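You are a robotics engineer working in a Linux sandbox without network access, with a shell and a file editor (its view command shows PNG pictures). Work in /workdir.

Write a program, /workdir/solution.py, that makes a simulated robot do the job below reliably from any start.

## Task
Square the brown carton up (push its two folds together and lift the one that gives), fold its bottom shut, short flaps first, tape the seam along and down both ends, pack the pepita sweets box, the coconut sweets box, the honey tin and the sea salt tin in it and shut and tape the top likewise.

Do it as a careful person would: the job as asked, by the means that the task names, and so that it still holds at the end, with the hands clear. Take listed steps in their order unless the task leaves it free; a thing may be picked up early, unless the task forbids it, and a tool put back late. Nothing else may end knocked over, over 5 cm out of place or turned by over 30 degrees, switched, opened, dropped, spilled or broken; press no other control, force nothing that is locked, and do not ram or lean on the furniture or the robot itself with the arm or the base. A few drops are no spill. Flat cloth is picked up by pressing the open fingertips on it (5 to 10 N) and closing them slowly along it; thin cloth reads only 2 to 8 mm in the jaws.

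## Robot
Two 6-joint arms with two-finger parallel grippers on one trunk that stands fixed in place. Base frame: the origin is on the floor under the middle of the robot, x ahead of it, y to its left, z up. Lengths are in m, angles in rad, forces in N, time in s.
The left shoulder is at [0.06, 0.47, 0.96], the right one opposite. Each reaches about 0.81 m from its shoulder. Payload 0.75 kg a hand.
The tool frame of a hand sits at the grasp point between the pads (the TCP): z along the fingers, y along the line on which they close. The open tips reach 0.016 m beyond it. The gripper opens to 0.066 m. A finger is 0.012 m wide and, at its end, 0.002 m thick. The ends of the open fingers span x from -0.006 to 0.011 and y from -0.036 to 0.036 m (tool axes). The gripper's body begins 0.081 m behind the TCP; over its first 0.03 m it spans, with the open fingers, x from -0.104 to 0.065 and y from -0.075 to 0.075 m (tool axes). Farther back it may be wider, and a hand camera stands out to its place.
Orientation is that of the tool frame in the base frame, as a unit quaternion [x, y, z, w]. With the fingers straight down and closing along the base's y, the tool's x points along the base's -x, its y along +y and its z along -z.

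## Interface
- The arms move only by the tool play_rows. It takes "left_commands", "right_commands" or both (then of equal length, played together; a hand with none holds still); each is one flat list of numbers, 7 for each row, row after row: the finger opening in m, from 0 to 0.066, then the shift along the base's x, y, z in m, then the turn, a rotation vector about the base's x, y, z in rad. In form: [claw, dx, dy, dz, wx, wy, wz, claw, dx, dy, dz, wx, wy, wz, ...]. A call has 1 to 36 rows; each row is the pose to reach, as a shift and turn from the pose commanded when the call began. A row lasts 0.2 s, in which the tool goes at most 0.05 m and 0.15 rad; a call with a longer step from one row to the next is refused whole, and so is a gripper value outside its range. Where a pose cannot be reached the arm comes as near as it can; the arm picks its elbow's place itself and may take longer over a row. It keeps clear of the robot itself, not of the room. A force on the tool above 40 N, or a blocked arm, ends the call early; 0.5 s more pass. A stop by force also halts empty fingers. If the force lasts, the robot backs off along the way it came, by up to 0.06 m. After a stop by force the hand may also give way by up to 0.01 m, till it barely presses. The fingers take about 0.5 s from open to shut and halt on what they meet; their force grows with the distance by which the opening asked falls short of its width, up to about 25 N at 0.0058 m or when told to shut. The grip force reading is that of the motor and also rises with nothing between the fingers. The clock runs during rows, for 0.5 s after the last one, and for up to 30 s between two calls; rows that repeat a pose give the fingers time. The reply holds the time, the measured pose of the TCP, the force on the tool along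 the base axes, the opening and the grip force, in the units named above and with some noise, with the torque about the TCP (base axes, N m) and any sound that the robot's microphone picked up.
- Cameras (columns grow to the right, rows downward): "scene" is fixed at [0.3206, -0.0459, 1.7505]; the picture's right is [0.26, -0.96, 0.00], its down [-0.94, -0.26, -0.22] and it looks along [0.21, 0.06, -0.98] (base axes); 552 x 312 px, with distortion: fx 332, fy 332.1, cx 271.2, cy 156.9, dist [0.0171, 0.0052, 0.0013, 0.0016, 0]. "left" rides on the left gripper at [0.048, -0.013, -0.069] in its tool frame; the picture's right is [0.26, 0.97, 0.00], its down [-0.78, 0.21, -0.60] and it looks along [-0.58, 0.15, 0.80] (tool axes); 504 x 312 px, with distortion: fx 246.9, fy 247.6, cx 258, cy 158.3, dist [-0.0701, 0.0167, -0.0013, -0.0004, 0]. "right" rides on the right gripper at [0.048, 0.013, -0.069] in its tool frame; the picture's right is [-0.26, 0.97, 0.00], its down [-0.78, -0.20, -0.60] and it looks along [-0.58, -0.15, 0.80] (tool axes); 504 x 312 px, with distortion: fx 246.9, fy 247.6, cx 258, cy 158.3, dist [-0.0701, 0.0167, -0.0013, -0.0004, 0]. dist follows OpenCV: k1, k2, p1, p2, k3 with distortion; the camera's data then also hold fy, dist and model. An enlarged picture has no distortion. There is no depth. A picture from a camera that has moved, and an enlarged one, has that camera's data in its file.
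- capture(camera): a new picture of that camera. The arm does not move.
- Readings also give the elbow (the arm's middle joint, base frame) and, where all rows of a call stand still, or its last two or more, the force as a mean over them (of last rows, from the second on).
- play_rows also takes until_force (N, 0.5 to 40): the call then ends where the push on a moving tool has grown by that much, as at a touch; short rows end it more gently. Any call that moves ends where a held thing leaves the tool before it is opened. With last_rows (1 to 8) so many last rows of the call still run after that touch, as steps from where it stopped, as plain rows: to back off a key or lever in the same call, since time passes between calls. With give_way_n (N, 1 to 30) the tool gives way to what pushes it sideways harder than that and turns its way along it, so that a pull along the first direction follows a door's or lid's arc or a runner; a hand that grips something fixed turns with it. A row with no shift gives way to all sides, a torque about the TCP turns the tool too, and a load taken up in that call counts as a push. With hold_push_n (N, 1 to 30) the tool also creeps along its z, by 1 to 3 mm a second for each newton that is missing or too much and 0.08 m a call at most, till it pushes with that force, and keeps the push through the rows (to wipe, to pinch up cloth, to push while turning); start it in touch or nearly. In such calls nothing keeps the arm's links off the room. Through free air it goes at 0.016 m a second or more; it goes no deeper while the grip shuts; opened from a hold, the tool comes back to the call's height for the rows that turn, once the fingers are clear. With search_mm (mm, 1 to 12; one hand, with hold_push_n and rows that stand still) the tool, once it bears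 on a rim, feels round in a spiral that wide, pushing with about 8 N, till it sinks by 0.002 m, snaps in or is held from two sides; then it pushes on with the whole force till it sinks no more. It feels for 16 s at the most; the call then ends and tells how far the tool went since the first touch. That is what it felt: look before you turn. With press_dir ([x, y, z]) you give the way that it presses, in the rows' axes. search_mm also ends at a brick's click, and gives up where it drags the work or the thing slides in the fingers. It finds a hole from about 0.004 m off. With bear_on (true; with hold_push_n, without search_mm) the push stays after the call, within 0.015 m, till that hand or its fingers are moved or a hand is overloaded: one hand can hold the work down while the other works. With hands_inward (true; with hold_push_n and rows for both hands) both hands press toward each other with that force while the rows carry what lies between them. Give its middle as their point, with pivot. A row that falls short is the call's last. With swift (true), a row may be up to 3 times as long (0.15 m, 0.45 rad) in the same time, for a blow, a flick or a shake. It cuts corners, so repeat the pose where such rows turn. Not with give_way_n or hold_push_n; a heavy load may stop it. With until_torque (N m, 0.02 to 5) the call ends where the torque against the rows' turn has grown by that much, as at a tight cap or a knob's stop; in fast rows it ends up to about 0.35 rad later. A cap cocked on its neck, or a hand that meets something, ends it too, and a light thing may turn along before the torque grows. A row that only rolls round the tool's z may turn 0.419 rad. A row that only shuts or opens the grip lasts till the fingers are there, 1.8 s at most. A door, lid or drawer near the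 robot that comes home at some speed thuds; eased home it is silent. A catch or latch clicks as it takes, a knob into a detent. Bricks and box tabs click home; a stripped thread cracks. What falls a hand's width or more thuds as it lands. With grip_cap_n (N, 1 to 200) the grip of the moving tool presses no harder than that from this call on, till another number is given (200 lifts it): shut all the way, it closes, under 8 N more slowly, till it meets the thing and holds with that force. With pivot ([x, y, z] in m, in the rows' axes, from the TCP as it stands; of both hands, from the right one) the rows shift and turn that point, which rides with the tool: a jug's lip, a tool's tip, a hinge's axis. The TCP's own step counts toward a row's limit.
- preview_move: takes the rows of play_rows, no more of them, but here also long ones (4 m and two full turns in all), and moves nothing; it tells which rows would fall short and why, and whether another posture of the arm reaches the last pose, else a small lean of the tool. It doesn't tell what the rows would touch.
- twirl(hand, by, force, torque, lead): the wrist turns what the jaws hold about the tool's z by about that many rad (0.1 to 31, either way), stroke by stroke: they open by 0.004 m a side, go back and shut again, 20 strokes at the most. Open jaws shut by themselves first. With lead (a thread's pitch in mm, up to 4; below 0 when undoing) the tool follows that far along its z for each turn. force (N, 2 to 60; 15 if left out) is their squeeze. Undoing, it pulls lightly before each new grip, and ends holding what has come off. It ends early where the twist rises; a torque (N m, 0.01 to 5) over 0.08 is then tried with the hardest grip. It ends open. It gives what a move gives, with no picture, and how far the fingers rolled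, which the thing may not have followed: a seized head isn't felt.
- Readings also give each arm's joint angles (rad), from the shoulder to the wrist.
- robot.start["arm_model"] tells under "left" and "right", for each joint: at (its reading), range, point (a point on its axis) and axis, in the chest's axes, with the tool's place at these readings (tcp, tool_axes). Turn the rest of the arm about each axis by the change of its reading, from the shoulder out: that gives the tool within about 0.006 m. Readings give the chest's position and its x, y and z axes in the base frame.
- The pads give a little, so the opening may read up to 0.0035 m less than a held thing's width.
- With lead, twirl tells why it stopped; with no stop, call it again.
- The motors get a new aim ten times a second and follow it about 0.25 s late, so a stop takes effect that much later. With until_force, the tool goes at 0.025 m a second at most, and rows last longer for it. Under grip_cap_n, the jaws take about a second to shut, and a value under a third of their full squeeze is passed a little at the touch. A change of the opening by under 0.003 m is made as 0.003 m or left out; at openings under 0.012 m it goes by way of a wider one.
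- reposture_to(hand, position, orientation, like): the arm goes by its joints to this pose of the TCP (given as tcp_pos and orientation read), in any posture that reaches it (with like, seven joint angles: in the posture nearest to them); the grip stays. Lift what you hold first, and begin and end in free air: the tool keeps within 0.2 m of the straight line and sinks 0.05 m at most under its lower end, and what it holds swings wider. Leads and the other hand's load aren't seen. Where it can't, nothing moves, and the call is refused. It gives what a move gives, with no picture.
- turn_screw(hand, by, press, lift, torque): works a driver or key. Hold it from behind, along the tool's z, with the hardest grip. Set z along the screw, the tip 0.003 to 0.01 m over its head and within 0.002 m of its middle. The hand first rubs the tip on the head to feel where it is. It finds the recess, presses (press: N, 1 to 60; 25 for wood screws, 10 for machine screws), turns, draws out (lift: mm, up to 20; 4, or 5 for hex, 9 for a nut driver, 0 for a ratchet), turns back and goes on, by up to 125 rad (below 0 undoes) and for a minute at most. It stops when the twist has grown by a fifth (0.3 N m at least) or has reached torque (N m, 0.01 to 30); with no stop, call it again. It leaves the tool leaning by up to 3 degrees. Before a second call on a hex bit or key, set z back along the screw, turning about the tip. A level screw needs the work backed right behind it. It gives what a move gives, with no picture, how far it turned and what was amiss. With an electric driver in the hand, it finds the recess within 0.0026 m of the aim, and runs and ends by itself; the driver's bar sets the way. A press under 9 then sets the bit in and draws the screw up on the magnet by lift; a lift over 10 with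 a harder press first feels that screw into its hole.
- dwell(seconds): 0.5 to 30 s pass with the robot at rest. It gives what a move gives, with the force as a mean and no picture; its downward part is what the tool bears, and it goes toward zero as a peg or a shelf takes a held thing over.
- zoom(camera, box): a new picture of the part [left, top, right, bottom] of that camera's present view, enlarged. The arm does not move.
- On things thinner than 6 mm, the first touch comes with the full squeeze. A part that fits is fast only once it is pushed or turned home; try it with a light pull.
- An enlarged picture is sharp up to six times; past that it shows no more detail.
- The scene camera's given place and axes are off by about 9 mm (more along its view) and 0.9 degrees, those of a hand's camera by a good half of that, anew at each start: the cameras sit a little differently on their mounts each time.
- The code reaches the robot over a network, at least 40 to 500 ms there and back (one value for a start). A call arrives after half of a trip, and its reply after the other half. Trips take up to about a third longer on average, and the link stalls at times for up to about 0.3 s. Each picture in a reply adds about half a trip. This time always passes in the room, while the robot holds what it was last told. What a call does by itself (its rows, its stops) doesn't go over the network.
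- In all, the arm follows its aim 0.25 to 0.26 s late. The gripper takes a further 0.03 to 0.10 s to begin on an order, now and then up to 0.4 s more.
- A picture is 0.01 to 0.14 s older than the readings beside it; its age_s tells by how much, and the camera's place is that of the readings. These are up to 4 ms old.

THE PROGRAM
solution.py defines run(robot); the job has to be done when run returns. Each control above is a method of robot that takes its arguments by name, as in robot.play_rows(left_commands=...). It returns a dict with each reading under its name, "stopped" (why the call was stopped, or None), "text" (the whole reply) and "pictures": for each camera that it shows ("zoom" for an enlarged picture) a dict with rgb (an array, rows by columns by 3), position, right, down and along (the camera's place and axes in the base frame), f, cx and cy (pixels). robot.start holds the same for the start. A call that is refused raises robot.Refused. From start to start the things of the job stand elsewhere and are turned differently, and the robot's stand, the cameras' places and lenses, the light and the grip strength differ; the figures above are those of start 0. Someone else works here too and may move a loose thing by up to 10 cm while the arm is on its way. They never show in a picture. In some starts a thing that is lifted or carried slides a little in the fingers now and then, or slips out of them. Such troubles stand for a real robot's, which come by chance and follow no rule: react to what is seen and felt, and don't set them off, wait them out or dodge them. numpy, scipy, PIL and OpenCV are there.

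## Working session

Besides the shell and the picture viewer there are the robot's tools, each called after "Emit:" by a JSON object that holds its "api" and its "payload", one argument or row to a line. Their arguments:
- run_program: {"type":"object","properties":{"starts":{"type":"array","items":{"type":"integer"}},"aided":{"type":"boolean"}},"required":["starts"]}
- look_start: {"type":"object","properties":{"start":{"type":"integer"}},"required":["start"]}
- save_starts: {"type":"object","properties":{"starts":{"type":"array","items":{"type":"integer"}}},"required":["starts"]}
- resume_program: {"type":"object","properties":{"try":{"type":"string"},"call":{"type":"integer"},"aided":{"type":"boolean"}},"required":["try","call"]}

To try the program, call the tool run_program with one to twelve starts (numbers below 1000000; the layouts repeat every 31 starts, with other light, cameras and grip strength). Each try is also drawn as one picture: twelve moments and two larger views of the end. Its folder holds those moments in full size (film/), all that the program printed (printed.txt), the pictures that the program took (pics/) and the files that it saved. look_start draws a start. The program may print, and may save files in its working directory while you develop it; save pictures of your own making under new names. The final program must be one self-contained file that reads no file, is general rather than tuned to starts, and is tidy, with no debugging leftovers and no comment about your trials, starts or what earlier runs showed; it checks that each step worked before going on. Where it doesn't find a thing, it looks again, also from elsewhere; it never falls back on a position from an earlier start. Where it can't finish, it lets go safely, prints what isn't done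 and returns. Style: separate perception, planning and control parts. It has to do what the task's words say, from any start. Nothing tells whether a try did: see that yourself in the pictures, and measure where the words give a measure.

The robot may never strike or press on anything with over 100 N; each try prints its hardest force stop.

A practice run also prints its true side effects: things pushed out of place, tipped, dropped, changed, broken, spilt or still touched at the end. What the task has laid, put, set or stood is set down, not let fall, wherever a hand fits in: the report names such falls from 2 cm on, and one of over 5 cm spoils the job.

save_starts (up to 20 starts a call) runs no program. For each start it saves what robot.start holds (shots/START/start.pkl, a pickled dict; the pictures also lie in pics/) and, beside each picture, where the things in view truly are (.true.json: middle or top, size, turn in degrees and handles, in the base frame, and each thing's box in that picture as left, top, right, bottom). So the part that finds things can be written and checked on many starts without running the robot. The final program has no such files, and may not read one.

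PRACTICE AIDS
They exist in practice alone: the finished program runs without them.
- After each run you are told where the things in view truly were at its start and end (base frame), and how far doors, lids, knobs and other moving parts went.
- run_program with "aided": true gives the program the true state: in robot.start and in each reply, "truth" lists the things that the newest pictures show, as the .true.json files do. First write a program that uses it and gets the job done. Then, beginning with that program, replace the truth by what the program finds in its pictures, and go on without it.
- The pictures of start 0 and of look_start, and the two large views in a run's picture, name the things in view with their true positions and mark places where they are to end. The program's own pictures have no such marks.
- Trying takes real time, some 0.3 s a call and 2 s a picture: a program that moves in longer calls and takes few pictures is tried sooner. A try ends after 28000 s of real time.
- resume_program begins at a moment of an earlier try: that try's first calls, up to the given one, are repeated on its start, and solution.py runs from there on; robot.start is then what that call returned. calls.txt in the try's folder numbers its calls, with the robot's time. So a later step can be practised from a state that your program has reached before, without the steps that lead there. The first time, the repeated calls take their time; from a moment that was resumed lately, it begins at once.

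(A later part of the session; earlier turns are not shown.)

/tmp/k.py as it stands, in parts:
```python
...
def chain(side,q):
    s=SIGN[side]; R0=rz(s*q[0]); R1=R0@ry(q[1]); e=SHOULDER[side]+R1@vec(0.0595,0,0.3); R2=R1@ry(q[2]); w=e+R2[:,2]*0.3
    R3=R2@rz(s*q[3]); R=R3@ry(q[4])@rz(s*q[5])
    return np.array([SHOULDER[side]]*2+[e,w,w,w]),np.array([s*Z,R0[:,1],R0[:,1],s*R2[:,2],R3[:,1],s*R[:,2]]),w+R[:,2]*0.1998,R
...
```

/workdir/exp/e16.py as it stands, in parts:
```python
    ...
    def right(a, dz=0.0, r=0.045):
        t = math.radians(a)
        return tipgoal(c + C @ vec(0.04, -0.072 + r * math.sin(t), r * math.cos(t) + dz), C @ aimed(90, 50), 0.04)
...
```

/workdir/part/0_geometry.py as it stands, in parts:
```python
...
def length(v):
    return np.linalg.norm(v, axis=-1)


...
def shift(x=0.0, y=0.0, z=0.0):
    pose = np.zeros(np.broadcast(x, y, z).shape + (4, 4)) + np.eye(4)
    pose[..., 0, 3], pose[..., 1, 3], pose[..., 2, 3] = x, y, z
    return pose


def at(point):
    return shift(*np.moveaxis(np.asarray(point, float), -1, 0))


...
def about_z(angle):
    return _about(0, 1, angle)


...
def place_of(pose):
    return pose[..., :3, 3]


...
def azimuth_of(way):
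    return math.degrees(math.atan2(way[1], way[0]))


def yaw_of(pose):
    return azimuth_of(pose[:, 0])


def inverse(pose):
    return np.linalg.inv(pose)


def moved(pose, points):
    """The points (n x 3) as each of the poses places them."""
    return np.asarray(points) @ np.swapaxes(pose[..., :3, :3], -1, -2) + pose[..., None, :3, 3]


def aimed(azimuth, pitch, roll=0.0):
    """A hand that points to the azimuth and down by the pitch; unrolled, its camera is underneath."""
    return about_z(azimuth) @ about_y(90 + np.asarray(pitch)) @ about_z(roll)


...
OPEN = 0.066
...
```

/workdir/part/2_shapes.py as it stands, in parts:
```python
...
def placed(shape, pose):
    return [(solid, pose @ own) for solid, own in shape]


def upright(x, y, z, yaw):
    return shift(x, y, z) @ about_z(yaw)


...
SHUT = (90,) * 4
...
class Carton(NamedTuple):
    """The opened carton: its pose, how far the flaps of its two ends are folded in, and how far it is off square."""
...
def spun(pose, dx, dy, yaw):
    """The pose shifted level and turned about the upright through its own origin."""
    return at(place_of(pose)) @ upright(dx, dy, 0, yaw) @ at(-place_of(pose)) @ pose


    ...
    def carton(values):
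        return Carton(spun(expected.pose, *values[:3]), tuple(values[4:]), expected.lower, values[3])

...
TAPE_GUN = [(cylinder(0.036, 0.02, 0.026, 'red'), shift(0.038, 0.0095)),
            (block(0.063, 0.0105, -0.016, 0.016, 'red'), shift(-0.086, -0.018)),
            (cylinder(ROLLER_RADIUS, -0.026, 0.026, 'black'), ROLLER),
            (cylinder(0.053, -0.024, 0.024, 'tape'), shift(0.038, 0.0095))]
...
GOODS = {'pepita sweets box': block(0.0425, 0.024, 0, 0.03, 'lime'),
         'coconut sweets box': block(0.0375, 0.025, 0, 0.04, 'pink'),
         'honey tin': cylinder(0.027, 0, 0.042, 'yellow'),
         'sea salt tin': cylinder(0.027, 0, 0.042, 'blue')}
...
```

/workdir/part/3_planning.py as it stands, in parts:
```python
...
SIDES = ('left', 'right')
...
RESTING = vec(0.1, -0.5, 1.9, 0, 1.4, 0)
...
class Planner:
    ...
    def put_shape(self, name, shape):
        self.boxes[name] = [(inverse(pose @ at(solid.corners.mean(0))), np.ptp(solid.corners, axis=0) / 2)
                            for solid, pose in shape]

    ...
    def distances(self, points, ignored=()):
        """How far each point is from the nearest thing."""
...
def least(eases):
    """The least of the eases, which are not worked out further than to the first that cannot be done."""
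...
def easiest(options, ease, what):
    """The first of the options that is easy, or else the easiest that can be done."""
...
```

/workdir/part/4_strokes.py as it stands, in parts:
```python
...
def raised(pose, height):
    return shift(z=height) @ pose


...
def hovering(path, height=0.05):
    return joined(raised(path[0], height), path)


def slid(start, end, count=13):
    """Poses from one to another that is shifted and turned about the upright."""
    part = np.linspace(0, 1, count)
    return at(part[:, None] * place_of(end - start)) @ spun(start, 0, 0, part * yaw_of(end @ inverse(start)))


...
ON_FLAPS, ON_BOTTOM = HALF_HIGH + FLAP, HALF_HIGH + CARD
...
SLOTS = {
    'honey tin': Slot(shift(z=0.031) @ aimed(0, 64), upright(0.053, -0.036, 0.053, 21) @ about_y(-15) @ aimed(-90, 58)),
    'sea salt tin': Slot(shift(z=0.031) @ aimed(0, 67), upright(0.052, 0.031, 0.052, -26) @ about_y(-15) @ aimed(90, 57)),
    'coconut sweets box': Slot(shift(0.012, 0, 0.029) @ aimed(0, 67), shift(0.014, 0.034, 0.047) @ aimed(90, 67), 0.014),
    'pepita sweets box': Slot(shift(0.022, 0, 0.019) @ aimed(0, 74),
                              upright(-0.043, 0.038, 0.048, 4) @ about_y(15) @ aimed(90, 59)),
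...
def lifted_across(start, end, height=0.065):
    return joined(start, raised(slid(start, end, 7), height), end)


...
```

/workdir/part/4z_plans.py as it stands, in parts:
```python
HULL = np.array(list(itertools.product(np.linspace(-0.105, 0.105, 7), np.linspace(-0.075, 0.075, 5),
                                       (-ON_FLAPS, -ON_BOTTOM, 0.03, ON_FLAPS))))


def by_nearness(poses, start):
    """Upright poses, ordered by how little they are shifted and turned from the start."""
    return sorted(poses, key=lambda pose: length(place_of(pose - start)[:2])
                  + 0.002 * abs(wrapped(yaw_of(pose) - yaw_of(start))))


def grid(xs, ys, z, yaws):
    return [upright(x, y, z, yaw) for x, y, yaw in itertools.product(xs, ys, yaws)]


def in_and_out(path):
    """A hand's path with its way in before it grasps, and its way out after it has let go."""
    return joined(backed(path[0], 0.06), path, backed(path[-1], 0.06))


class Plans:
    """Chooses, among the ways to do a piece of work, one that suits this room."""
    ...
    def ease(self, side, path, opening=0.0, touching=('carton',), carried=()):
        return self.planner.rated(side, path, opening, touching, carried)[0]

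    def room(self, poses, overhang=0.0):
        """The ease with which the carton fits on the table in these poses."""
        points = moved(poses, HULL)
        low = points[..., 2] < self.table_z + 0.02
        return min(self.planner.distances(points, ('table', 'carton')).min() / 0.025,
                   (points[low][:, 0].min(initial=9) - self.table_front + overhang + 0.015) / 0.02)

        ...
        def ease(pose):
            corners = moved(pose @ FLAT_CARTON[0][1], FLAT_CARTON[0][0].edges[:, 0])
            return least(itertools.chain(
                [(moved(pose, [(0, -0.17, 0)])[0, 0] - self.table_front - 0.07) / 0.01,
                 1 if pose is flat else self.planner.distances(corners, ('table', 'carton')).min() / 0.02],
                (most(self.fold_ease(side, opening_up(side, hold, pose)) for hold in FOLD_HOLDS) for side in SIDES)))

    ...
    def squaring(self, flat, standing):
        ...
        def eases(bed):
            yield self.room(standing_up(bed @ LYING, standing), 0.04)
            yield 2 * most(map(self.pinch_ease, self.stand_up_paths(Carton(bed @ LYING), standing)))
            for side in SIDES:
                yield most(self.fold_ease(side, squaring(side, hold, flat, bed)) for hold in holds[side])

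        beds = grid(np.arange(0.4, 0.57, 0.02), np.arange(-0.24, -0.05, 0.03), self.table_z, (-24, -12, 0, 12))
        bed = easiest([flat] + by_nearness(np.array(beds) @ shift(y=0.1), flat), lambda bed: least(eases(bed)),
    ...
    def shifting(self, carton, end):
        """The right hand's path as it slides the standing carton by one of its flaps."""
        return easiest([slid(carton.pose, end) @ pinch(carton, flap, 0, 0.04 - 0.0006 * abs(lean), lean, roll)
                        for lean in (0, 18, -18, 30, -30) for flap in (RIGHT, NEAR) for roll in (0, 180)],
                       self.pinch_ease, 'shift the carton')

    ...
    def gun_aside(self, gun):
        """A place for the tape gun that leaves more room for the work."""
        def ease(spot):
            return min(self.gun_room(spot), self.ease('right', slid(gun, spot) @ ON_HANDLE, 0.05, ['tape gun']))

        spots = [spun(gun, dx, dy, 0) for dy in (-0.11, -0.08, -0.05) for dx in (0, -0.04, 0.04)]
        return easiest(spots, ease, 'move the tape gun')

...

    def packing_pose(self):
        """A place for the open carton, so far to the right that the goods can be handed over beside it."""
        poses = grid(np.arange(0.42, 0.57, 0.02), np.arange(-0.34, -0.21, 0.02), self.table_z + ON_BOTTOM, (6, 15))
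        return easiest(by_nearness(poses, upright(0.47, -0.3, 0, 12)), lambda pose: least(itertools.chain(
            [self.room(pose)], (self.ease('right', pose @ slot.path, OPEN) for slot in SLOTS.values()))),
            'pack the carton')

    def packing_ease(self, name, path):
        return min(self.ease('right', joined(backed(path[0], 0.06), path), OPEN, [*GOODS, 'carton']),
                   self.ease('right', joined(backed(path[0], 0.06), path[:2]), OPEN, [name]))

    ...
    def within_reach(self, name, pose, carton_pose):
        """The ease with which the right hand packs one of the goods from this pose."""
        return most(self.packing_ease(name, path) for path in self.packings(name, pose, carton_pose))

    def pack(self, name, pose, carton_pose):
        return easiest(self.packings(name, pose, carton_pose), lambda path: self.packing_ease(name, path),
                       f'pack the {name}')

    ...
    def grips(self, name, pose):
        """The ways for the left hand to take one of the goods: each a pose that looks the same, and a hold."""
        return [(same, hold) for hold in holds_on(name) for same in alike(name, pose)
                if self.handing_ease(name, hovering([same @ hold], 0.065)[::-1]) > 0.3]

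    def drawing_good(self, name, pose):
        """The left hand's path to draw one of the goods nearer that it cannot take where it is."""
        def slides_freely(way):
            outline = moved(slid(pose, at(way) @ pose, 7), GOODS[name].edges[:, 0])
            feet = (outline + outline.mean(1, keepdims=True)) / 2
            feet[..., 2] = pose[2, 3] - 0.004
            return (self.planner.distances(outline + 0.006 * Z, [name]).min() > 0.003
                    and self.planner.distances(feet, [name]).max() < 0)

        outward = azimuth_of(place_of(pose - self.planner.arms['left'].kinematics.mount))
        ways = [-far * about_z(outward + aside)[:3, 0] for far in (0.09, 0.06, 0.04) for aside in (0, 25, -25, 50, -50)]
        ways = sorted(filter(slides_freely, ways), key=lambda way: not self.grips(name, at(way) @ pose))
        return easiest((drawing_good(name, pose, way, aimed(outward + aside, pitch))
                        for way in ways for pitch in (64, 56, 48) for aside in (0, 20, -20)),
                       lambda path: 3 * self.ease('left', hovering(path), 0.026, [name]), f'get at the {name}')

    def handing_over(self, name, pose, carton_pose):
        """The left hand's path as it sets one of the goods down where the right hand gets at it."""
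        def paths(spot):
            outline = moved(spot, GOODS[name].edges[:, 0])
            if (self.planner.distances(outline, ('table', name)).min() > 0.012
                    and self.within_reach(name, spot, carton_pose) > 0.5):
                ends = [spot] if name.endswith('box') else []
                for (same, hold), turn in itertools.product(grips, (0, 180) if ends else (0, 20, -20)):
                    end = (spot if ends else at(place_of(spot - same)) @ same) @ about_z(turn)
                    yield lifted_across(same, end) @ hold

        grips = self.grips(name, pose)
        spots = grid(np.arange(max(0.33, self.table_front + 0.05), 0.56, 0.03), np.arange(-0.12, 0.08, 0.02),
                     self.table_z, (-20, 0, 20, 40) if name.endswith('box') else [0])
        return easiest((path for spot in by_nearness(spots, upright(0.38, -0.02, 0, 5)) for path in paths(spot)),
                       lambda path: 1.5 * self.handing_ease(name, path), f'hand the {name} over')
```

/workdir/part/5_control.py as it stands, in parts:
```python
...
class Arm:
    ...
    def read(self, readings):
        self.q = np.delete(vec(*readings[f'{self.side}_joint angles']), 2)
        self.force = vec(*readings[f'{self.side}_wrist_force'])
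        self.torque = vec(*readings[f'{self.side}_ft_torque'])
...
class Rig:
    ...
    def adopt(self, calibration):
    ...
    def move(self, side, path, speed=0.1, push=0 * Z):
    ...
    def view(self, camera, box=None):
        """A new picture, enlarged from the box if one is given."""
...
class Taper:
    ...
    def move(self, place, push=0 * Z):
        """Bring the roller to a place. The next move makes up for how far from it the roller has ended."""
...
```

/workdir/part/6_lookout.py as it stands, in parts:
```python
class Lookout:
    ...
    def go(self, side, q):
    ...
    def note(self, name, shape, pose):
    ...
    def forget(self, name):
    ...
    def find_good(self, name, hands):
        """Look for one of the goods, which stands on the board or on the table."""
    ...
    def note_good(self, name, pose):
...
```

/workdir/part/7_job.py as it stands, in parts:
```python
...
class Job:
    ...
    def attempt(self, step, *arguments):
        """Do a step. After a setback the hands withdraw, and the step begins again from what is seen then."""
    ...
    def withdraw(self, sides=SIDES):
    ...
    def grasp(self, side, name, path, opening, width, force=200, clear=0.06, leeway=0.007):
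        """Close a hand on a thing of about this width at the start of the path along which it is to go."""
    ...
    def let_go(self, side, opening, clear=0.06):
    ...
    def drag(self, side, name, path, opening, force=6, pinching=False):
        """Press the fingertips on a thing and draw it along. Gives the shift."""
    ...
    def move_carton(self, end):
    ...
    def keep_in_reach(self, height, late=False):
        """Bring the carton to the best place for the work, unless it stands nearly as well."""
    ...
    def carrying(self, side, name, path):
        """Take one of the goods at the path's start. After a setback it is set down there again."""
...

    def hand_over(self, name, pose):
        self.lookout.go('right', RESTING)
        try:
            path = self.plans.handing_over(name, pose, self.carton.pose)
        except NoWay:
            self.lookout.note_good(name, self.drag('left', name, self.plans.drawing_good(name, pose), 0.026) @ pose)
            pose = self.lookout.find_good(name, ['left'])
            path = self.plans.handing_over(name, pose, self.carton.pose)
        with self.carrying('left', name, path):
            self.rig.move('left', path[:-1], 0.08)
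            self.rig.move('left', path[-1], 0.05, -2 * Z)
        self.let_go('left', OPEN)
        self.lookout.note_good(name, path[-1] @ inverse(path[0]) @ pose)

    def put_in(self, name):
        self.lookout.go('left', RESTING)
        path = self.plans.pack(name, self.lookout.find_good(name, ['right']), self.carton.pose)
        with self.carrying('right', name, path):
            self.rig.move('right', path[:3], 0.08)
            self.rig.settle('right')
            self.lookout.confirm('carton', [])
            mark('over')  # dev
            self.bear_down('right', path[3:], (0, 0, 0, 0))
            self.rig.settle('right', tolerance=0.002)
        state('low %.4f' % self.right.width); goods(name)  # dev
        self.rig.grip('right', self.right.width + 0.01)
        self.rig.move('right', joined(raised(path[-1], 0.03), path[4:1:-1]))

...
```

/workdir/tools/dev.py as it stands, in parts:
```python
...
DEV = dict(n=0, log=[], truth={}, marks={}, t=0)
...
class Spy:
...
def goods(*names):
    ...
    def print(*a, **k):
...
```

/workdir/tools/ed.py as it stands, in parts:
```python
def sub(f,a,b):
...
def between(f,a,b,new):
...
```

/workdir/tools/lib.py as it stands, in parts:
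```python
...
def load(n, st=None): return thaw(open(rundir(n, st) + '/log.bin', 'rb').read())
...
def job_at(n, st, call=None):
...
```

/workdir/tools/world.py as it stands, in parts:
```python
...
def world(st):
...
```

```bash
cd /workdir; cat > /tmp/e1.py <<'EOF'
exec(open('/workdir/tools/ed.py').read())
between('4z','    def packing_pose(self):','    def packing_ease(self',
'''    def filling_ease(self, pose):
        return least(itertools.chain([self.room(pose)],
                                     (self.ease('right', pose @ slot.path, OPEN) for slot in SLOTS.values())))

    def packing_pose(self):
        """A place for the open carton, so far to the right that the goods can be handed over beside it."""
        poses = grid(np.arange(0.42, 0.57, 0.02), np.arange(-0.34, -0.21, 0.02), self.table_z + ON_BOTTOM, (6, 15))
        return easiest(by_nearness(poses, upright(0.47, -0.3, 0, 12)), self.filling_ease, 'pack the carton')

    def carton_aside(self, carton, name, pose):
        """A place for the open carton where it does not keep the right hand from one of the goods."""
        def eases(end):
            self.planner.put_shape('carton', placed(carton.shape, end))
            yield 4 * (self.within_reach(name, pose, end) - IN_REACH - 0.1)
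            yield 5 * self.room(slid(carton.pose, end, 4)[1:])
            yield self.filling_ease(end)

        ends = grid(np.arange(0.4, 0.59, 0.02), np.arange(-0.42, -0.15, 0.02), carton.pose[2, 3], (6, 15))
        try:
            return easiest(by_nearness(ends, carton.pose), lambda end: least(eases(end)), f'get at the {name}')
        finally:
            self.planner.put_shape('carton', placed(carton.shape, carton.pose))

''')
between('4z','    def drawing_good(self, name, pose):','    def handing_over(self',
'''    def drawing_good(self, name, pose, carton_pose):
        """The hand and its path to draw one of the goods nearer that cannot be taken where it is."""
        def slides_freely(way):
            outline = moved(slid(pose, at(way) @ pose, 7), GOODS[name].edges[:, 0])
            feet = (outline + outline.mean(1, keepdims=True)) / 2
            feet[..., 2] = pose[2, 3] - 0.004
            return (self.planner.distances(outline[1:] + 0.006 * Z, [name]).min() > 0.003
                    and self.planner.distances(feet, [name]).max() < 0)

        def still_beyond(way):
            end = at(way) @ pose
            return not self.grips(name, end) and self.within_reach(name, end, carton_pose) < IN_REACH

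        def paths(side):
            outward = azimuth_of(place_of(pose - self.planner.arms[side].kinematics.mount))
            ways = [-far * about_z(outward + aside)[:3, 0]
                    for far in (0.09, 0.06, 0.04) for aside in (0, 25, -25, 50, -50, 75, -75)]
            for way in sorted(filter(slides_freely, ways), key=still_beyond):
                for pitch, aside in itertools.product((64, 56, 48), (0, 20, -20, -50)):
                    yield side, drawing_good(name, pose, way, aimed(outward + aside, pitch))

        return easiest(paths(SIDES[bool(pose[1, 3] < 0)]),
                       lambda plan: 3 * self.ease(plan[0], hovering(plan[1]), 0.026, [name]), f'get at the {name}')

''')
sub('4z',"(-ON_FLAPS, -ON_BOTTOM, 0.03, ON_FLAPS))))\n","(-ON_FLAPS, -ON_BOTTOM, 0.03, ON_FLAPS))))\nIN_REACH = 0.4      # with so much ease the right hand takes one of the goods where it stands\n")
between('7','    def hand_over(self, name, pose):','    def put_in(self',
'''    def hand_over(self, name, pose, path):
        self.lookout.go('right', RESTING)
        with self.carrying('left', name, path):
            self.rig.move('left', path[:-1], 0.08)
            self.rig.move('left', path[-1], 0.05, -2 * Z)
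        self.let_go('left', OPEN)
        self.lookout.note_good(name, path[-1] @ inverse(path[0]) @ pose)

    def make_way(self, name, pose):
        """Neither hand gets at one of the goods: move the carton out of the way, or else draw the thing nearer."""
        self.withdraw()
        try:
            aside = self.plans.carton_aside(self.carton, name, pose)
        except NoWay:
            side, path = self.plans.drawing_good(name, pose, self.carton.pose)
            self.lookout.note_good(name, self.drag(side, name, path, 0.026) @ pose)
        else:
            self.move_carton(aside)

    def bring_in_reach(self, name):
        for _ in range(4):
            pose = self.lookout.find_good(name, ['left'])
            if self.plans.within_reach(name, pose, self.carton.pose) >= IN_REACH:
                return
            try:
                path = self.plans.handing_over(name, pose, self.carton.pose)
            except NoWay:
                self.make_way(name, pose)
            else:
                self.hand_over(name, pose, path)
                return

''')
sub('7','''            pose = self.lookout.find_good(name, ['left'])
            if self.plans.within_reach(name, pose, self.carton.pose) < 0.4:
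                self.hand_over(name, pose)
            self.put_in(name)''','''            self.bring_in_reach(name)
            self.put_in(name)''')
EOF
python3 /tmp/e1.py; cat tools/ed.py; grep -n "def carton_aside" -B12 -A18 part/4z_plans.py | head -60; grep -n "    def find(" -A42 part/6_lookout.py; grep -n "EASY =" part/*.py
```

```text
def sub(f,a,b):
    f='/workdir/part/'+[x for x in __import__('os').listdir('/workdir/part') if x.startswith(f+'_')][0]
    s=open(f).read(); assert s.count(a)==1,(f,a[:60],s.count(a)); open(f,'w').write(s.replace(a,b))
def between(f,a,b,new):
    f='/workdir/part/'+[x for x in __import__('os').listdir('/workdir/part') if x.startswith(f+'_')][0]
    s=open(f).read(); assert s.count(a)==1,(f,a[:60],s.count(a)); i=s.index(a); j=s.index(b,i+1); open(f,'w').write(s[:i]+new+s[j:])
203-        return end, {STROKES[name].side: easiest(paths(name, end), lambda parts: ease(name, parts), name)
204-                     for name in names}
205-
206-    def filling_ease(self, pose):
207-        return least(itertools.chain([self.room(pose)],
208-                                     (self.ease('right', pose @ slot.path, OPEN) for slot in SLOTS.values())))
209-
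210-    def packing_pose(self):
211-        """A place for the open carton, so far to the right that the goods can be handed over beside it."""
212-        poses = grid(np.arange(0.42, 0.57, 0.02), np.arange(-0.34, -0.21, 0.02), self.table_z + ON_BOTTOM, (6, 15))
213-        return easiest(by_nearness(poses, upright(0.47, -0.3, 0, 12)), self.filling_ease, 'pack the carton')
214-
215:    def carton_aside(self, carton, name, pose):
216-        """A place for the open carton where it does not keep the right hand from one of the goods."""
217-        def eases(end):
218-            self.planner.put_shape('carton', placed(carton.shape, end))
219-            yield 4 * (self.within_reach(name, pose, end) - IN_REACH - 0.1)
220-            yield 5 * self.room(slid(carton.pose, end, 4)[1:])
221-            yield self.filling_ease(end)
222-
223-        ends = grid(np.arange(0.4, 0.59, 0.02), np.arange(-0.42, -0.15, 0.02), carton.pose[2, 3], (6, 15))
224-        try:
225-            return easiest(by_nearness(ends, carton.pose), lambda end: least(eases(end)), f'get at the {name}')
226-        finally:
227-            self.planner.put_shape('carton', placed(carton.shape, carton.pose))
228-
229-    def packing_ease(self, name, path):
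230-        return min(self.ease('right', joined(backed(path[0], 0.06), path), OPEN, [*GOODS, 'carton']),
231-                   self.ease('right', joined(backed(path[0], 0.06), path[:2]), OPEN, [name]))
232-
233-    def packings(self, name, pose, carton_pose):
101:    def find(self, name, shape, hands, yaws, radius, bar=0.45):
102-        """Look for an upright thing around its last known place, and again from elsewhere if need be."""
103-        last, views = self.poses[name], []
104-        middle = np.mean([moved(pose, solid.corners).mean(0) for solid, pose in placed(shape, last)], 0)
105-        for look in range(3):
106-            views = self.screened(views[:-1] + self.views_of(middle, radius + 0.04 * look, hands, look > 0), name)
107-            pose, match = located(shape, views, place_of(last), 0.12 + 0.08 * look, yaws)
108-            print('f%.0f' % (100 * match), end=' ')  # dev
109-            if match > bar - 0.07 * look:
110-                self.note(name, shape, pose)
111-                return pose
112-        raise Unseen(f'the {name} is not to be seen')
113-
114-    def bare_table(self):
115-        """Points all over the table's top, but for where something other than the tape gun is known to stand."""
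116-        points = np.array(list(itertools.product(np.arange(0.15, 0.85, 0.005), np.arange(-1, 0.4, 0.005), [self.table_z])))
117-        return points[(self.planner.distances(points - 0.02 * Z) < -0.01)
118-                      & (self.planner.distances(points + 0.01 * Z, ['tape gun', 'table']) > 0)]
119-
120-    def find_fallen_gun(self, place):
121-        """Look for the tape gun in each of its rests, from afar and then closely. Gives its frame and its rest."""
122-        last, table = place_of(self.poses['tape gun']), self.bare_table()
123-        for look, point in enumerate((last, place_of(place), last + 0.22 * X)):
124-            views = self.screened(self.views_of(point, 0.29, ['right'], look > 0, 0.9), 'tape gun')
125-            match, pose, rest = fallen_gun(views, reddest(views, table) + GUN_HALF_THICK * Z, 0.14, 0.02, table)
126-            print('fallen', rest, place_of(pose), '%.0f %.2f' % (yaw_of(pose), match))  # dev
127-            self.note('tape gun', resting_gun(rest), pose)
128-            views = self.screened(views[:1] + self.views_of(place_of(pose), 0.17, ['right'], look > 0, 0.9), 'tape gun')
129-            match, pose, rest = fallen_gun(views, place_of(pose), 0.06, 0.01, table)
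130-            print('fallen', rest, place_of(pose), '%.0f %.2f' % (yaw_of(pose), match), DEV['truth'].get('red tape gun'))  # dev
131-            if match > 0.45 - 0.05 * look:
132-                self.note('tape gun', resting_gun(rest), pose)
133-                return pose, rest
134-        raise Unseen('the tape gun is not to be seen')
135-
136-    def find_good(self, name, hands):
137-        """Look for one of the goods, which stands on the board or on the table."""
138-        for _ in range(2):
139-            pose = self.find(name, [(GOODS[name], np.eye(4))], hands, yaws_of(name), 0.06)
140-            on_board = np.abs(place_of(inverse(self.poses['board']) @ pose)).max() < 0.1
141-            rise = self.table_z + BOARD_HEIGHT * on_board - pose[2, 3]
142-            if abs(rise) < 0.002:
143-                return pose
part/3_planning.py:19:EASY = 0.8
```

```bash
cd /workdir; cat > /tmp/e2.py <<'EOF'
exec(open('/workdir/tools/ed.py').read())
sub('4z','''        return easiest(paths(SIDES[bool(pose[1, 3] < 0)]),
''','''        return easiest(itertools.chain(*map(paths, SIDES if pose[1, 3] > 0 else SIDES[::-1])),
''')
sub('7','''        self.withdraw()
        try:
            aside =''','''        for side in SIDES:
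            self.lookout.go(side, RESTING)
        try:
            aside =''')
EOF
python3 /tmp/e2.py; tools/mk > /dev/null; cat > /tmp/near2.py <<'EOF'
exec(open('/workdir/tools/world.py').read())
import time
mode=sys.argv[1]; N=int(sys.argv[2])
cals=[job_at(r,s).rig.calibration for r,s in ((90,33),(90,39),(90,10),(89,19))]
def bring(lo,P,C,n):
    o=''; pose=lo.poses[n]
    try:
        for _ in range(4):
            if P.within_reach(n,pose,C.pose)>=IN_REACH: o+='.'; break
            try: path=P.handing_over(n,pose,C.pose)
            except NoWay:
                try: a=P.carton_aside(C,n,pose)
                except NoWay:
                    s,path=P.drawing_good(n,pose,C.pose); pose=path[-1]@inverse(path[0])@pose; lo.note_good(n,pose); o+=s[0].upper()
                else:
                    o+='C'; P.shifting(C,a); o+='%.0f'%(100*length(place_of(a-C.pose))); C=C._replace(pose=a); lo.note('carton',C.shape,a)
            else:
                pose=path[-1]@inverse(path[0])@pose; lo.note_good(n,pose); o+='h'; break
        P.pack(n,pose,C.pose)
    except NoWay as e: o+='!!'
    return o,C
for st in map(int,sys.argv[3:]):
    rng=np.random.default_rng(st); outs=[]; t=time.time()
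    for k in range(N):
        lo=world(st); lo.rig.adopt(cals[rng.integers(4)]); pl=lo.planner; P=Plans(pl,.73,lo.table_front)
        for a in lo.rig.arms.values(): a.q=a.goal_q=RESTING
        lo.note('tape gun',TAPE_GUN,P.gun_aside(lo.poses['tape gun']))
        C=Carton(spun(P.packing_pose(),*rng.normal(0,.004,2),rng.normal(0,2)),lower=SHUT); lo.note('carton',C.shape,C.pose)
        if mode=='near':
            n=list(SLOTS)[rng.integers(4)]
            while 1:
                pose=upright(*(place_of(C.pose)[:2]+rng.uniform((-.16,-.05),(.16,.3))),.73,rng.uniform(-60,90))
                g=pl.distances(moved(pose,GOODS[n].edges[:,0]),('table',n)).min()
                if .001<g<.09 and abs(place_of(inverse(C.pose)@pose)[:2]/(.1,.07)).max()>1 and pose[0,3]>lo.table_front+.03: break
            lo.note_good(n,pose); o,C=bring(lo,P,C,n)
            if '!' in o: o+='%s%s%.0f'%(n[:3],(place_of(pose)[:2]*100).round(),yaw_of(pose))
        else:
            o=''
            for n in SLOTS:
                x,C=bring(lo,P,C,n); o+=x; lo.forget(n)
        outs.append(o)
    print(st,' '.join(outs),'%.0fs'%(time.time()-t),flush=True)
EOF
timeout 400 python3 /tmp/near2.py near 16 12 3 8 19 2 > /tmp/n1.txt 2>&1 & timeout 400 python3 /tmp/near2.py board 1 14 1 2 5 12 13 9 22 24 27 30 > /tmp/n2.txt 2>&1; wait; cat /tmp/n1.txt /tmp/n2.txt
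```

```text
12 C4. C2. !!pep[ 60. -18.]60 Rh C4. C7. h C10. C5. R. Rh . R. C9. . . 32s
3 . . C2. . C8. . C6. . . C4. . C6. C5. . . R. 24s
8 C6. . . C4. RRRR . . . R. C2. h . C8. . . . 22s
19 . C3. . . C7. . C2. C4. . . . RRC4. . C4. . . 10s
2 C6. . C2. C2. . h . h . . h C8. . C12. . . 18s
14 hhLhh 2s
1 hhLhLh 7s
2 hhhh 0s
5 hhhh 0s
12 hhhh 2s
13 hhhh 1s
9 hhhh 1s
22 hhhh 0s
24 .hhh 0s
27 hhhh 0s
30 hhhh 1s
```

```bash
cd /workdir; cat tools/mk; ls runs/090_start10 runs/090_start39 | head -60; grep -n "def mark" -A14 tools/*.py part/*.py | head -30
```

```text
#!/usr/bin/env python3
"""mk final | mk [exp.py] [run[/start]:call]  -> solution.py"""
import sys, base64, py_compile
exec(open('/workdir/tools/lib.py').read()); os.chdir('/workdir')
src = ''.join(open(f).read() for f in sorted(glob.glob('part/*.py')))
if 'final' in sys.argv:
    src = ''.join(l for l in src.splitlines(True) if not l.rstrip().endswith('# dev')).rstrip() + '\n'
else:
    res = []
    for a in sys.argv[1:]:
        if ':' in a:
            r, n = a.split(':'); r = tuple(map(int, r.split('/')))
            log, marks = load(*r); res.append((int(n), base64.b64encode(marks[max(m for m in marks if m <= int(n))]), max(e.get('t', 0) for e in log if e['n'] <= int(n))))
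    src += 'RESUME = %r\nJOB_LINE, DEV_LINE = %d, %d\n' % (res, src[:src.index('class Job')].count('\n'), src.count('\n'))
    src += ''.join(open(f).read() for f in ['tools/dev.py'] + [a for a in sys.argv[1:] if a.endswith('.py')])
open('solution.py', 'w').write(src); py_compile.compile('solution.py', doraise=True)
import ast, collections
_t = ast.parse(''.join(open(f).read() for f in sorted(glob.glob('part/*.py'))))
def _names(body):
    for n in body:
        if isinstance(n, (ast.FunctionDef, ast.ClassDef)): yield n.name
        elif isinstance(n, ast.Assign): yield from (x.id for t in n.targets for x in ast.walk(t) if isinstance(x, ast.Name))
for body in [_t.body] + [n.body for n in _t.body if isinstance(n, ast.ClassDef)]:
    twice = [k for k, c in collections.Counter(_names(body)).items() if c > 1]
    if twice: print('DUPLICATE', twice)
runs/090_start10:
calls.txt
film
film.png
log.bin
out.txt
pics
printed.txt
solution.py

runs/090_start39:
calls.txt
film
film.png
log.bin
out.txt
pics
printed.txt
solution.py
tools/dev.py:55:def mark(tag):
tools/dev.py-56-    DEV['marks'][DEV['n']] = freeze((DEV['job'], DEV['truth'])); DEV['log'][-1].setdefault('tags', []).append(tag)
tools/dev.py-57-
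tools/dev.py-58-
tools/dev.py-59-def angles(T):
tools/dev.py-60-    return ' '.join(''.join(w[0] for w in n.replace('brown carton ', '').replace('back', 'K').split()).upper() + '=%d' % round(t['now']) for n, t in sorted(T.items()) if 'now' in t and abs(t['now']) > 2.5 and abs(t['now'] - 90) > .9 and 'back wall' not in n and 'right wall' not in n)
tools/dev.py-61-
tools/dev.py-62-
tools/dev.py-63-def state(tag=''):
tools/dev.py-64-    T = {t['name']: t for t in DEV['log'][-1].get('truth', [])}; j = DEV['job']
tools/dev.py-65-    print(DEV['n'], tag, angles(T), *[(a.force.round(0).astype(int), (place_of(a.pose - a.goal) * 1e3).round().astype(int))[k] for a in (j.left, j.right) for k in (0, 1)])
tools/dev.py-66-
tools/dev.py-67-
tools/dev.py-68-def compare(tag=''):
tools/dev.py-69-    j = DEV['job']; T = DEV['truth']; c = j.carton; t = T.get('brown carton')
--
part/1_perception.py:129:def marks_in(view):
part/1_perception.py-130-    """Distinct spots of a picture, away from the dark robot: their rays' slopes and their looks."""
part/1_perception.py-131-    grey = (255 * (cv2.cvtColor(view.rgb, cv2.COLOR_RGB2GRAY) / 255) ** 0.7).astype(np.uint8)
part/1_perception.py-132-    dark = ((view.smooth.max(2) < 0.36) & (np.ptp(view.smooth, axis=2) < 0.06)).astype(np.uint8)
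part/1_perception.py-133-    dark = cv2.dilate(cv2.erode(dark, np.ones((9, 9))), np.ones((19, 19)))
part/1_perception.py-134-    spots, looks = cv2.SIFT_create(1200, contrastThreshold=0.02).detectAndCompute(grey, 1 - dark)
part/1_perception.py-135-    if len(spots) < 2:
part/1_perception.py-136-        return np.zeros((2, 2)), np.zeros((2, 128))
part/1_perception.py-137-    return view.slopes(np.array([spot.pt for spot in spots]) - 0.25), np.sqrt(looks / looks.sum(1, keepdims=True))
part/1_perception.py-138-
part/1_perception.py-139-
part/1_perception.py-140-def paired(view_a, marks_a, view_b, marks_b):
part/1_perception.py-141-    """The marks that two pictures share, as pairs of their numbers."""
part/1_perception.py-142-    likeness = marks_a[1] @ marks_b[1].T
```

```bash
cd /workdir; python3 - <<'EOF'
exec(open('/workdir/tools/lib.py').read())
for r in ((90,10),(90,39),(90,33)):
    log,marks=load(*r); print(r,[(e['n'],t) for e in log for t in e.get('tags',[]) if 'move' in t or 'pack' in t or 'turn' in t])
EOF
cat > exp/h2.py <<'EOF'
def truly(name):
    t = DEV['truth'][name]
    return upright(*t['centre'], t['yaw'])


def main(job):
    P, lo = job.plans, job.lookout
    name = 'honey tin'
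    job.bring_in_reach(name)
    job.lookout.go('left', RESTING)
    pose = lo.find_good(name, ['right'])
    # put the tin beside the carton's far half, out of the left hand's reach
    spot = job.carton.pose @ shift(0.07, 0.072 + 0.028 + 0.018, 0); spot[2, 3] = pose[2, 3]
    spot = at(place_of(spot - pose)) @ pose
    paths = [lifted_across(same, at(place_of(spot - pose)) @ same, 0.02) @ raised(at(GOODS[name].corners.mean(0)), 0.002) @ aimed(0, pitch)
             for same in alike(name, pose) for pitch in (60, 48, 40)]
    path = max(paths, key=lambda p: P.ease('right', in_and_out(p), OPEN, [name]))
    print('ease', P.ease('right', in_and_out(path), OPEN, [name]))
    job.grasp('right', name, path, OPEN, np.ptp(GOODS[name].corners[:, 1]), 16)
    job.rig.move('right', path, 0.06); job.let_go('right', OPEN); lo.note_good(name, spot)
    job.withdraw(); job.rig.view('scene')
    print('tin', place_of(inverse(job.carton.pose) @ truly(name)), P.within_reach(name, lo.find_good(name, ['left']), job.carton.pose))
    print('packed', job.attempt(job.pack, name), place_of(job.carton.pose))
    print('packed', job.attempt(job.pack, 'sea salt tin'), place_of(job.carton.pose))
    for name in ('coconut sweets box', 'pepita sweets box'):
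        job.bring_in_reach(name); job.withdraw()
        pose = lo.find_good(name, ['right']); before = truly(name)
        try:
            ways = [0.05 * about_z(a)[:3, 0] for a in (180, 150, 120, 90)]
            out = azimuth_of(place_of(pose - job.right.kinematics.mount))
            path = easiest((drawing_good(name, pose, w, aimed(out + a, p)) for w in ways[name[0] == 'p':] for p in (64, 56) for a in (0, -20, -50)),
                           lambda path: 3 * P.ease('right', hovering(path), 0.026, [name]), 'x')
            lo.note_good(name, job.drag('right', name, path, 0.026) @ pose); job.withdraw(); job.rig.view('scene')
            print(name, 'asked', place_of(path[-1] - path[0]), 'got', place_of(truly(name) - before), yaw_of(truly(name)) - yaw_of(before), DEV['truth'][name]['tilt'])
        except Setback as e:
            print('setback', e)
        print('packed', job.attempt(job.pack, name))
    job.keep_in_reach(ON_BOTTOM)
EOF
```

```text
(90, 10) [(617, 'turn it over'), (635, 'moved'), (635, 'move it to be packed'), (692, 'pack the honey tin'), (751, 'pack the sea salt tin'), (807, 'pack the coconut sweets box'), (866, 'pack the pepita sweets box'), (896, 'moved'), (968, 'moved')]
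(90, 39) [(432, 'turn it over'), (453, 'moved'), (453, 'move it to be packed'), (507, 'pack the honey tin'), (567, 'pack the sea salt tin'), (629, 'pack the coconut sweets box'), (686, 'pack the pepita sweets box'), (711, 'moved'), (782, 'moved')]
(90, 33) [(185, 'moved'), (228, 'moved'), (490, 'turn it over'), (510, 'moved'), (510, 'move it to be packed'), (568, 'pack the honey tin'), (623, 'pack the sea salt tin'), (682, 'pack the coconut sweets box'), (736, 'pack the pepita sweets box'), (764, 'moved'), (858, 'moved')]
```

```bash
cd /workdir; tools/mk exp/h2.py 90/39:453
```

```text
(no output)
```

Emit:
{"api": "resume_program", "payload": {
  "try": "090_start39",
  "call": 453,
  "aided": true
}}

```text
start 39: the program ran to its end; ended at 1125 s after 371 calls; force stops 0; side effects: none; picture: runs/105_start39/film.png
truly, at the start (base frame, m): brown carton middle [0.44, -0.21, 0.732], turned -90.0 degrees; pepita sweets box middle [0.508, 0.177, 0.753], turned -107.0 degrees; brown carton inside top [0.395, -0.21, 0.803], turned -90.0 degrees; coconut sweets box middle [0.391, 0.096, 0.758], turned -99.0 degrees; honey tin middle [0.414, 0.198, 0.759], turned -103.0 degrees; sea salt tin middle [0.485, 0.075, 0.759], turned -103.0 degrees; parts board middle [0.45, 0.139, 0.734], turned -103.0 degrees; brown carton left bottom flap middle [0.358, -0.18, 0.738], turned to 0.0 degrees (shut 90.0, open 0.0); brown carton front bottom flap middle [0.354, -0.21, 0.732], turned to 0.0 degrees (shut 90.0, open 0.0); brown carton left wall middle [0.44, -0.18, 0.738], turned to 2.0 degrees (shut 90.0, open 0.0); brown carton back bottom flap middle [0.354, -0.35, 0.741], turned to 0.0 degrees (shut 90.0, open 0.0); brown carton left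 top flap middle [0.522, -0.18, 0.738], turned to 0.0 degrees (shut 90.0, open 0.0); brown carton back wall middle [0.44, -0.35, 0.741], turned to 178.0 degrees (shut 90.0, open 0.0); brown carton front top flap middle [0.526, -0.21, 0.732], turned to 0.0 degrees (shut 90.0, open 0.0); brown carton back top flap middle [0.526, -0.35, 0.741], turned to 0.0 degrees (shut 90.0, open 0.0); carton leaflet middle [0.77, -0.18, 0.863], turned -90.0 degrees
truly, at the end (base frame, m): brown carton middle [0.51, -0.029, 0.782], turned -10.0 degrees; pepita sweets box middle [0.456, -0.071, 0.752], turned -96.0 degrees; brown carton inside top [0.498, -0.1, 0.738], turned -10.0 degrees; coconut sweets box middle [0.516, -0.084, 0.756], turned -101.0 degrees; honey tin middle [0.553, -0.145, 0.758], turned -141.0 degrees; sea salt tin middle [0.576, -0.081, 0.758], turned -41.0 degrees; brown carton back top flap middle [0.491, -0.171, 0.869], turned to 0.5 degrees (shut 90.0, open 0.0); brown carton left top flap middle [0.4, -0.083, 0.865], turned to 0.0 degrees (shut 90.0, open 0.0); parts board middle [0.45, 0.139, 0.734], turned -103.0 degrees; brown carton front top flap middle [0.51, -0.03, 0.869], turned to 0.9 degrees (shut 90.0, open 0.0); brown carton back wall middle [0.491, -0.172, 0.782], turned to 92.3 degrees (shut 90.0, open 0.0); brown carton left wall middle [0.4, -0.083, 0.782], turned to 87.7 degrees (shut 90.0, open 0.0); red tape gun middle [0.484, -0.699, 0.759], turned -1.0 degrees; brown carton right top flap middle [0.601, -0.118, 0.865], turned to -0.0 degrees (shut 90.0, open 0.0); brown carton back bottom flap middle [0.497, -0.136, 0.732], turned to 90.0 degrees (shut 90.0, open 0.0); brown carton left bottom flap middle [0.435, -0.088, 0.735],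 turned to 89.7 degrees (shut 90.0, open 0.0)
truly, parts that move: brown carton left bottom flap turns from 90 (shut) to 0 (open) degrees: 0 at the start, -0.2 to 96.4 on the way, 89.7 at the end; brown carton front bottom flap turns from 90 (shut) to 0 (open) degrees: 0 at the start, 0 to 90.3 on the way, 90 at the end; brown carton left wall turns from 90 (shut) to 0 (open) degrees: 2 at the start, 2 to 135 on the way, 87.7 at the end; brown carton back bottom flap turns from 90 (shut) to 0 (open) degrees: 0 at the start, 0 to 90.4 on the way, 90 at the end; brown carton left top flap turns from 90 (shut) to 0 (open) degrees: 0 at the start, 0 to 0 on the way, 0 at the end; brown carton back wall turns from 90 (shut) to 0 (open) degrees: 178 at the start, 45 to 178 on the way, 92.3 at the end; brown carton front top flap turns from 90 (shut) to 0 (open) degrees: 0 at the start, -0.5 to 2.2 on the way, 0.9 at the end; brown carton back top flap turns from 90 (shut) to 0 (open) degrees: 0 at the start, -4.9 to 2 on the way, 0.5 at the end
```

```bash
cd /workdir; cut -c1-200 runs/105_start39/out.txt | tail -50
```

```text
f76 f76 ease 0.3458984634314901
f76 tin [ 0.075  0.117 -0.03 ] -0.2830006566342245
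f76 508 SETBACK no room or reach to hand the honey tin over attempt:2192>pack:2707>bring_in_reach:2682>handing_over>easiest
m39 530 t745 moved carton [ 0.479 -0.321  0.781] yaw 15.4 sk -2 fl [0 1 1 1] | true [ 0.457 -0.251  0.782] 15.0 LW=88
f75 f68 562 low 0.0530 LW=88 [0 0 2] [-1  1  0] [-1 -1  0] [ 0  1 -1]
562 hone [ 58 -35  44] 49 seen [ 61 140   0]
m38 packed 0.73 572 hone [ 63 -35  28] 48 seen [ 60 -36   9]
packed True [ 0.479 -0.32   0.781]
f73 f74 617 low 0.0530 LW=88 [ 0 -1  0] [-2  0  1] [-2  0 -1] [ 0  0 -1]
617 sea  [59 29 41] -38 seen [ -9 314   0]
m39 packed 0.66 627 sea  [66 32 28] -31 seen [63 31  9]
packed True [ 0.479 -0.322  0.781]
f72 f71 coconut sweets box asked [-0.05  0.    0.  ] got [-0.046 -0.003  0.   ] -1.0 0
f73 f75 705 low 0.0493 LW=88 [ 0 -1 -1] [2 2 5] [-3 -1  2] [-1  0  0]
705 coco [16 20 39] -89 seen [-47 323   0]
m36 packed 0.71 715 coco [14 20 26] -90 seen [ 8 19  9]
packed True
f69 f70 pepita sweets box asked [-0.043  0.025  0.   ] got [-0.037  0.022  0.   ] 0.0 0
f72 f71 792 low 0.0474 KTF=-4 LW=88 [0 0 0] [0 2 4] [-2  0  2] [-1  1  0]
792 pepi [-42  20  40] -89 seen [-36 342   0]
m38 packed 0.77 802 pepi [-45  22  22] -87 seen [-48  23   9]
packed True
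m36 824 t1124 moved carton [ 0.501 -0.102  0.781] yaw -9.5 sk -2 fl [1 1 1 1] | true [ 0.51  -0.029  0.782] -10.0 LW=88
calls 824 t 1124.9
```

```bash
cd /workdir
head -3 runs/104_start50/calls.txt; ls runs/104_start50 runs/104_start50/film; ls runs/104_start50/pics | tail -5; ls runs/104_start50/pics | wc -l; awk 'NR>=960 && NR<=1130' runs/104_start50/calls.txt | cut -c1-110 | grep -v "capture\|zoom" | awk 'NR%1==0' | head -130
```

```text
1 3.4 s play_rows
2 4.6 s reposture_to
3 6.8 s play_rows
runs/104_start50:
calls.txt
film
film.png
pics
printed.txt
solution.py

runs/104_start50/film:
00_0s.png
01_55s.png
02_110s.png
03_200s.png
04_311s.png
05_478s.png
06_775s.png
07_958s.png
08_1187s.png
09_1463s.png
10_1799s.png
11_2183s.png
944_zoom.png
961_zoom.json
961_zoom.png
986_zoom.json
986_zoom.png
564
962 1613.8 s play_rows
963 1614.9 s play_rows
964 1615.9 s play_rows
965 1617.1 s play_rows
966 1619.5 s play_rows
967 1620.8 s play_rows
968 1622.1 s play_rows
969 1623.5 s play_rows
970 1624.8 s play_rows
971 1627.7 s play_rows
972 1628.7 s play_rows
973 1629.9 s play_rows
974 1631.0 s play_rows
975 1632.5 s play_rows
976 1633.7 s play_rows
977 1635.4 s play_rows
978 1636.7 s play_rows
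979 1638.1 s play_rows
980 1639.6 s play_rows
981 1640.9 s play_rows
982 1642.6 s play_rows
983 1646.3 s play_rows
984 1647.3 s play_rows
985 1648.4 s play_rows
986 1649.6 s play_rows
987 1650.8 s play_rows
988 1652.2 s play_rows
989 1654.5 s play_rows
990 1656.1 s play_rows
993 1662.5 s play_rows
994 1663.5 s play_rows
997 1667.6 s play_rows
998 1668.7 s play_rows
1001 1673.8 s play_rows
1002 1674.8 s play_rows
1005 1680.0 s play_rows
1006 1681.2 s play_rows
1009 1684.2 s play_rows
1010 1686.1 s play_rows
1011 1689.8 s play_rows
1012 1693.6 s play_rows
1013 1698.3 s play_rows
1014 1700.2 s play_rows
1015 1703.1 s play_rows
1016 1704.7 s play_rows
1018 1707.0 s play_rows
1019 1708.5 s play_rows
1022 1715.5 s play_rows
1023 1716.6 s play_rows
1025 1721.6 s play_rows
1026 1722.7 s play_rows
1029 1729.4 s play_rows
1030 1730.5 s play_rows
1031 1733.0 s play_rows
1032 1734.3 s play_rows
1033 1735.6 s play_rows
1034 1736.9 s play_rows
1035 1738.2 s play_rows
1036 1741.1 s play_rows
1037 1742.1 s play_rows
1038 1743.3 s play_rows
1039 1744.7 s play_rows
1040 1746.0 s play_rows
1041 1747.8 s play_rows
1042 1749.1 s play_rows
1043 1750.6 s play_rows
1044 1752.1 s play_rows
1045 1753.5 s play_rows
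1046 1755.2 s play_rows
1047 1758.8 s play_rows
1048 1759.9 s play_rows
1049 1761.2 s play_rows
1050 1762.4 s play_rows
1051 1763.7 s play_rows
1052 1764.9 s play_rows
1053 1766.4 s play_rows
1054 1768.5 s play_rows
1055 1769.9 s play_rows
1058 1774.2 s play_rows
1059 1775.3 s play_rows
1062 1780.0 s play_rows
1063 1781.1 s play_rows
1066 1784.7 s play_rows
1067 1785.7 s play_rows
1070 1791.4 s play_rows
1071 1792.5 s play_rows
1072 1793.5 s play_rows
1073 1794.6 s play_rows
1074 1795.7 s play_rows
1077 1798.6 s play_rows
1078 1799.6 s play_rows
1079 1800.7 s play_rows
1080 1801.8 s play_rows
1081 1803.4 s play_rows
1082 1807.1 s play_rows
1083 1811.2 s play_rows
1084 1816.0 s play_rows
1085 1818.2 s play_rows
1086 1820.8 s play_rows
1087 1822.3 s play_rows
1089 1824.9 s play_rows
1090 1826.4 s play_rows
1093 1832.6 s play_rows
1094 1833.7 s play_rows
1095 1836.2 s play_rows
1096 1837.5 s play_rows
1097 1838.8 s play_rows
1098 1840.1 s play_rows
1099 1841.4 s play_rows
1100 1844.3 s play_rows
1101 1845.3 s play_rows
1102 1846.4 s play_rows
1103 1847.5 s play_rows
1104 1849.0 s play_rows
1105 1850.3 s play_rows
1106 1852.0 s play_rows
1107 1853.2 s play_rows
1108 1854.8 s play_rows
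1109 1856.3 s play_rows
1110 1857.6 s play_rows
1111 1859.3 s play_rows
1112 1862.8 s play_rows
1113 1864.0 s play_rows
1114 1865.0 s play_rows
1115 1866.1 s play_rows
1116 1867.4 s play_rows
1117 1868.5 s play_rows
1118 1870.0 s play_rows
1119 1872.1 s play_rows
1120 1873.6 s play_rows
```

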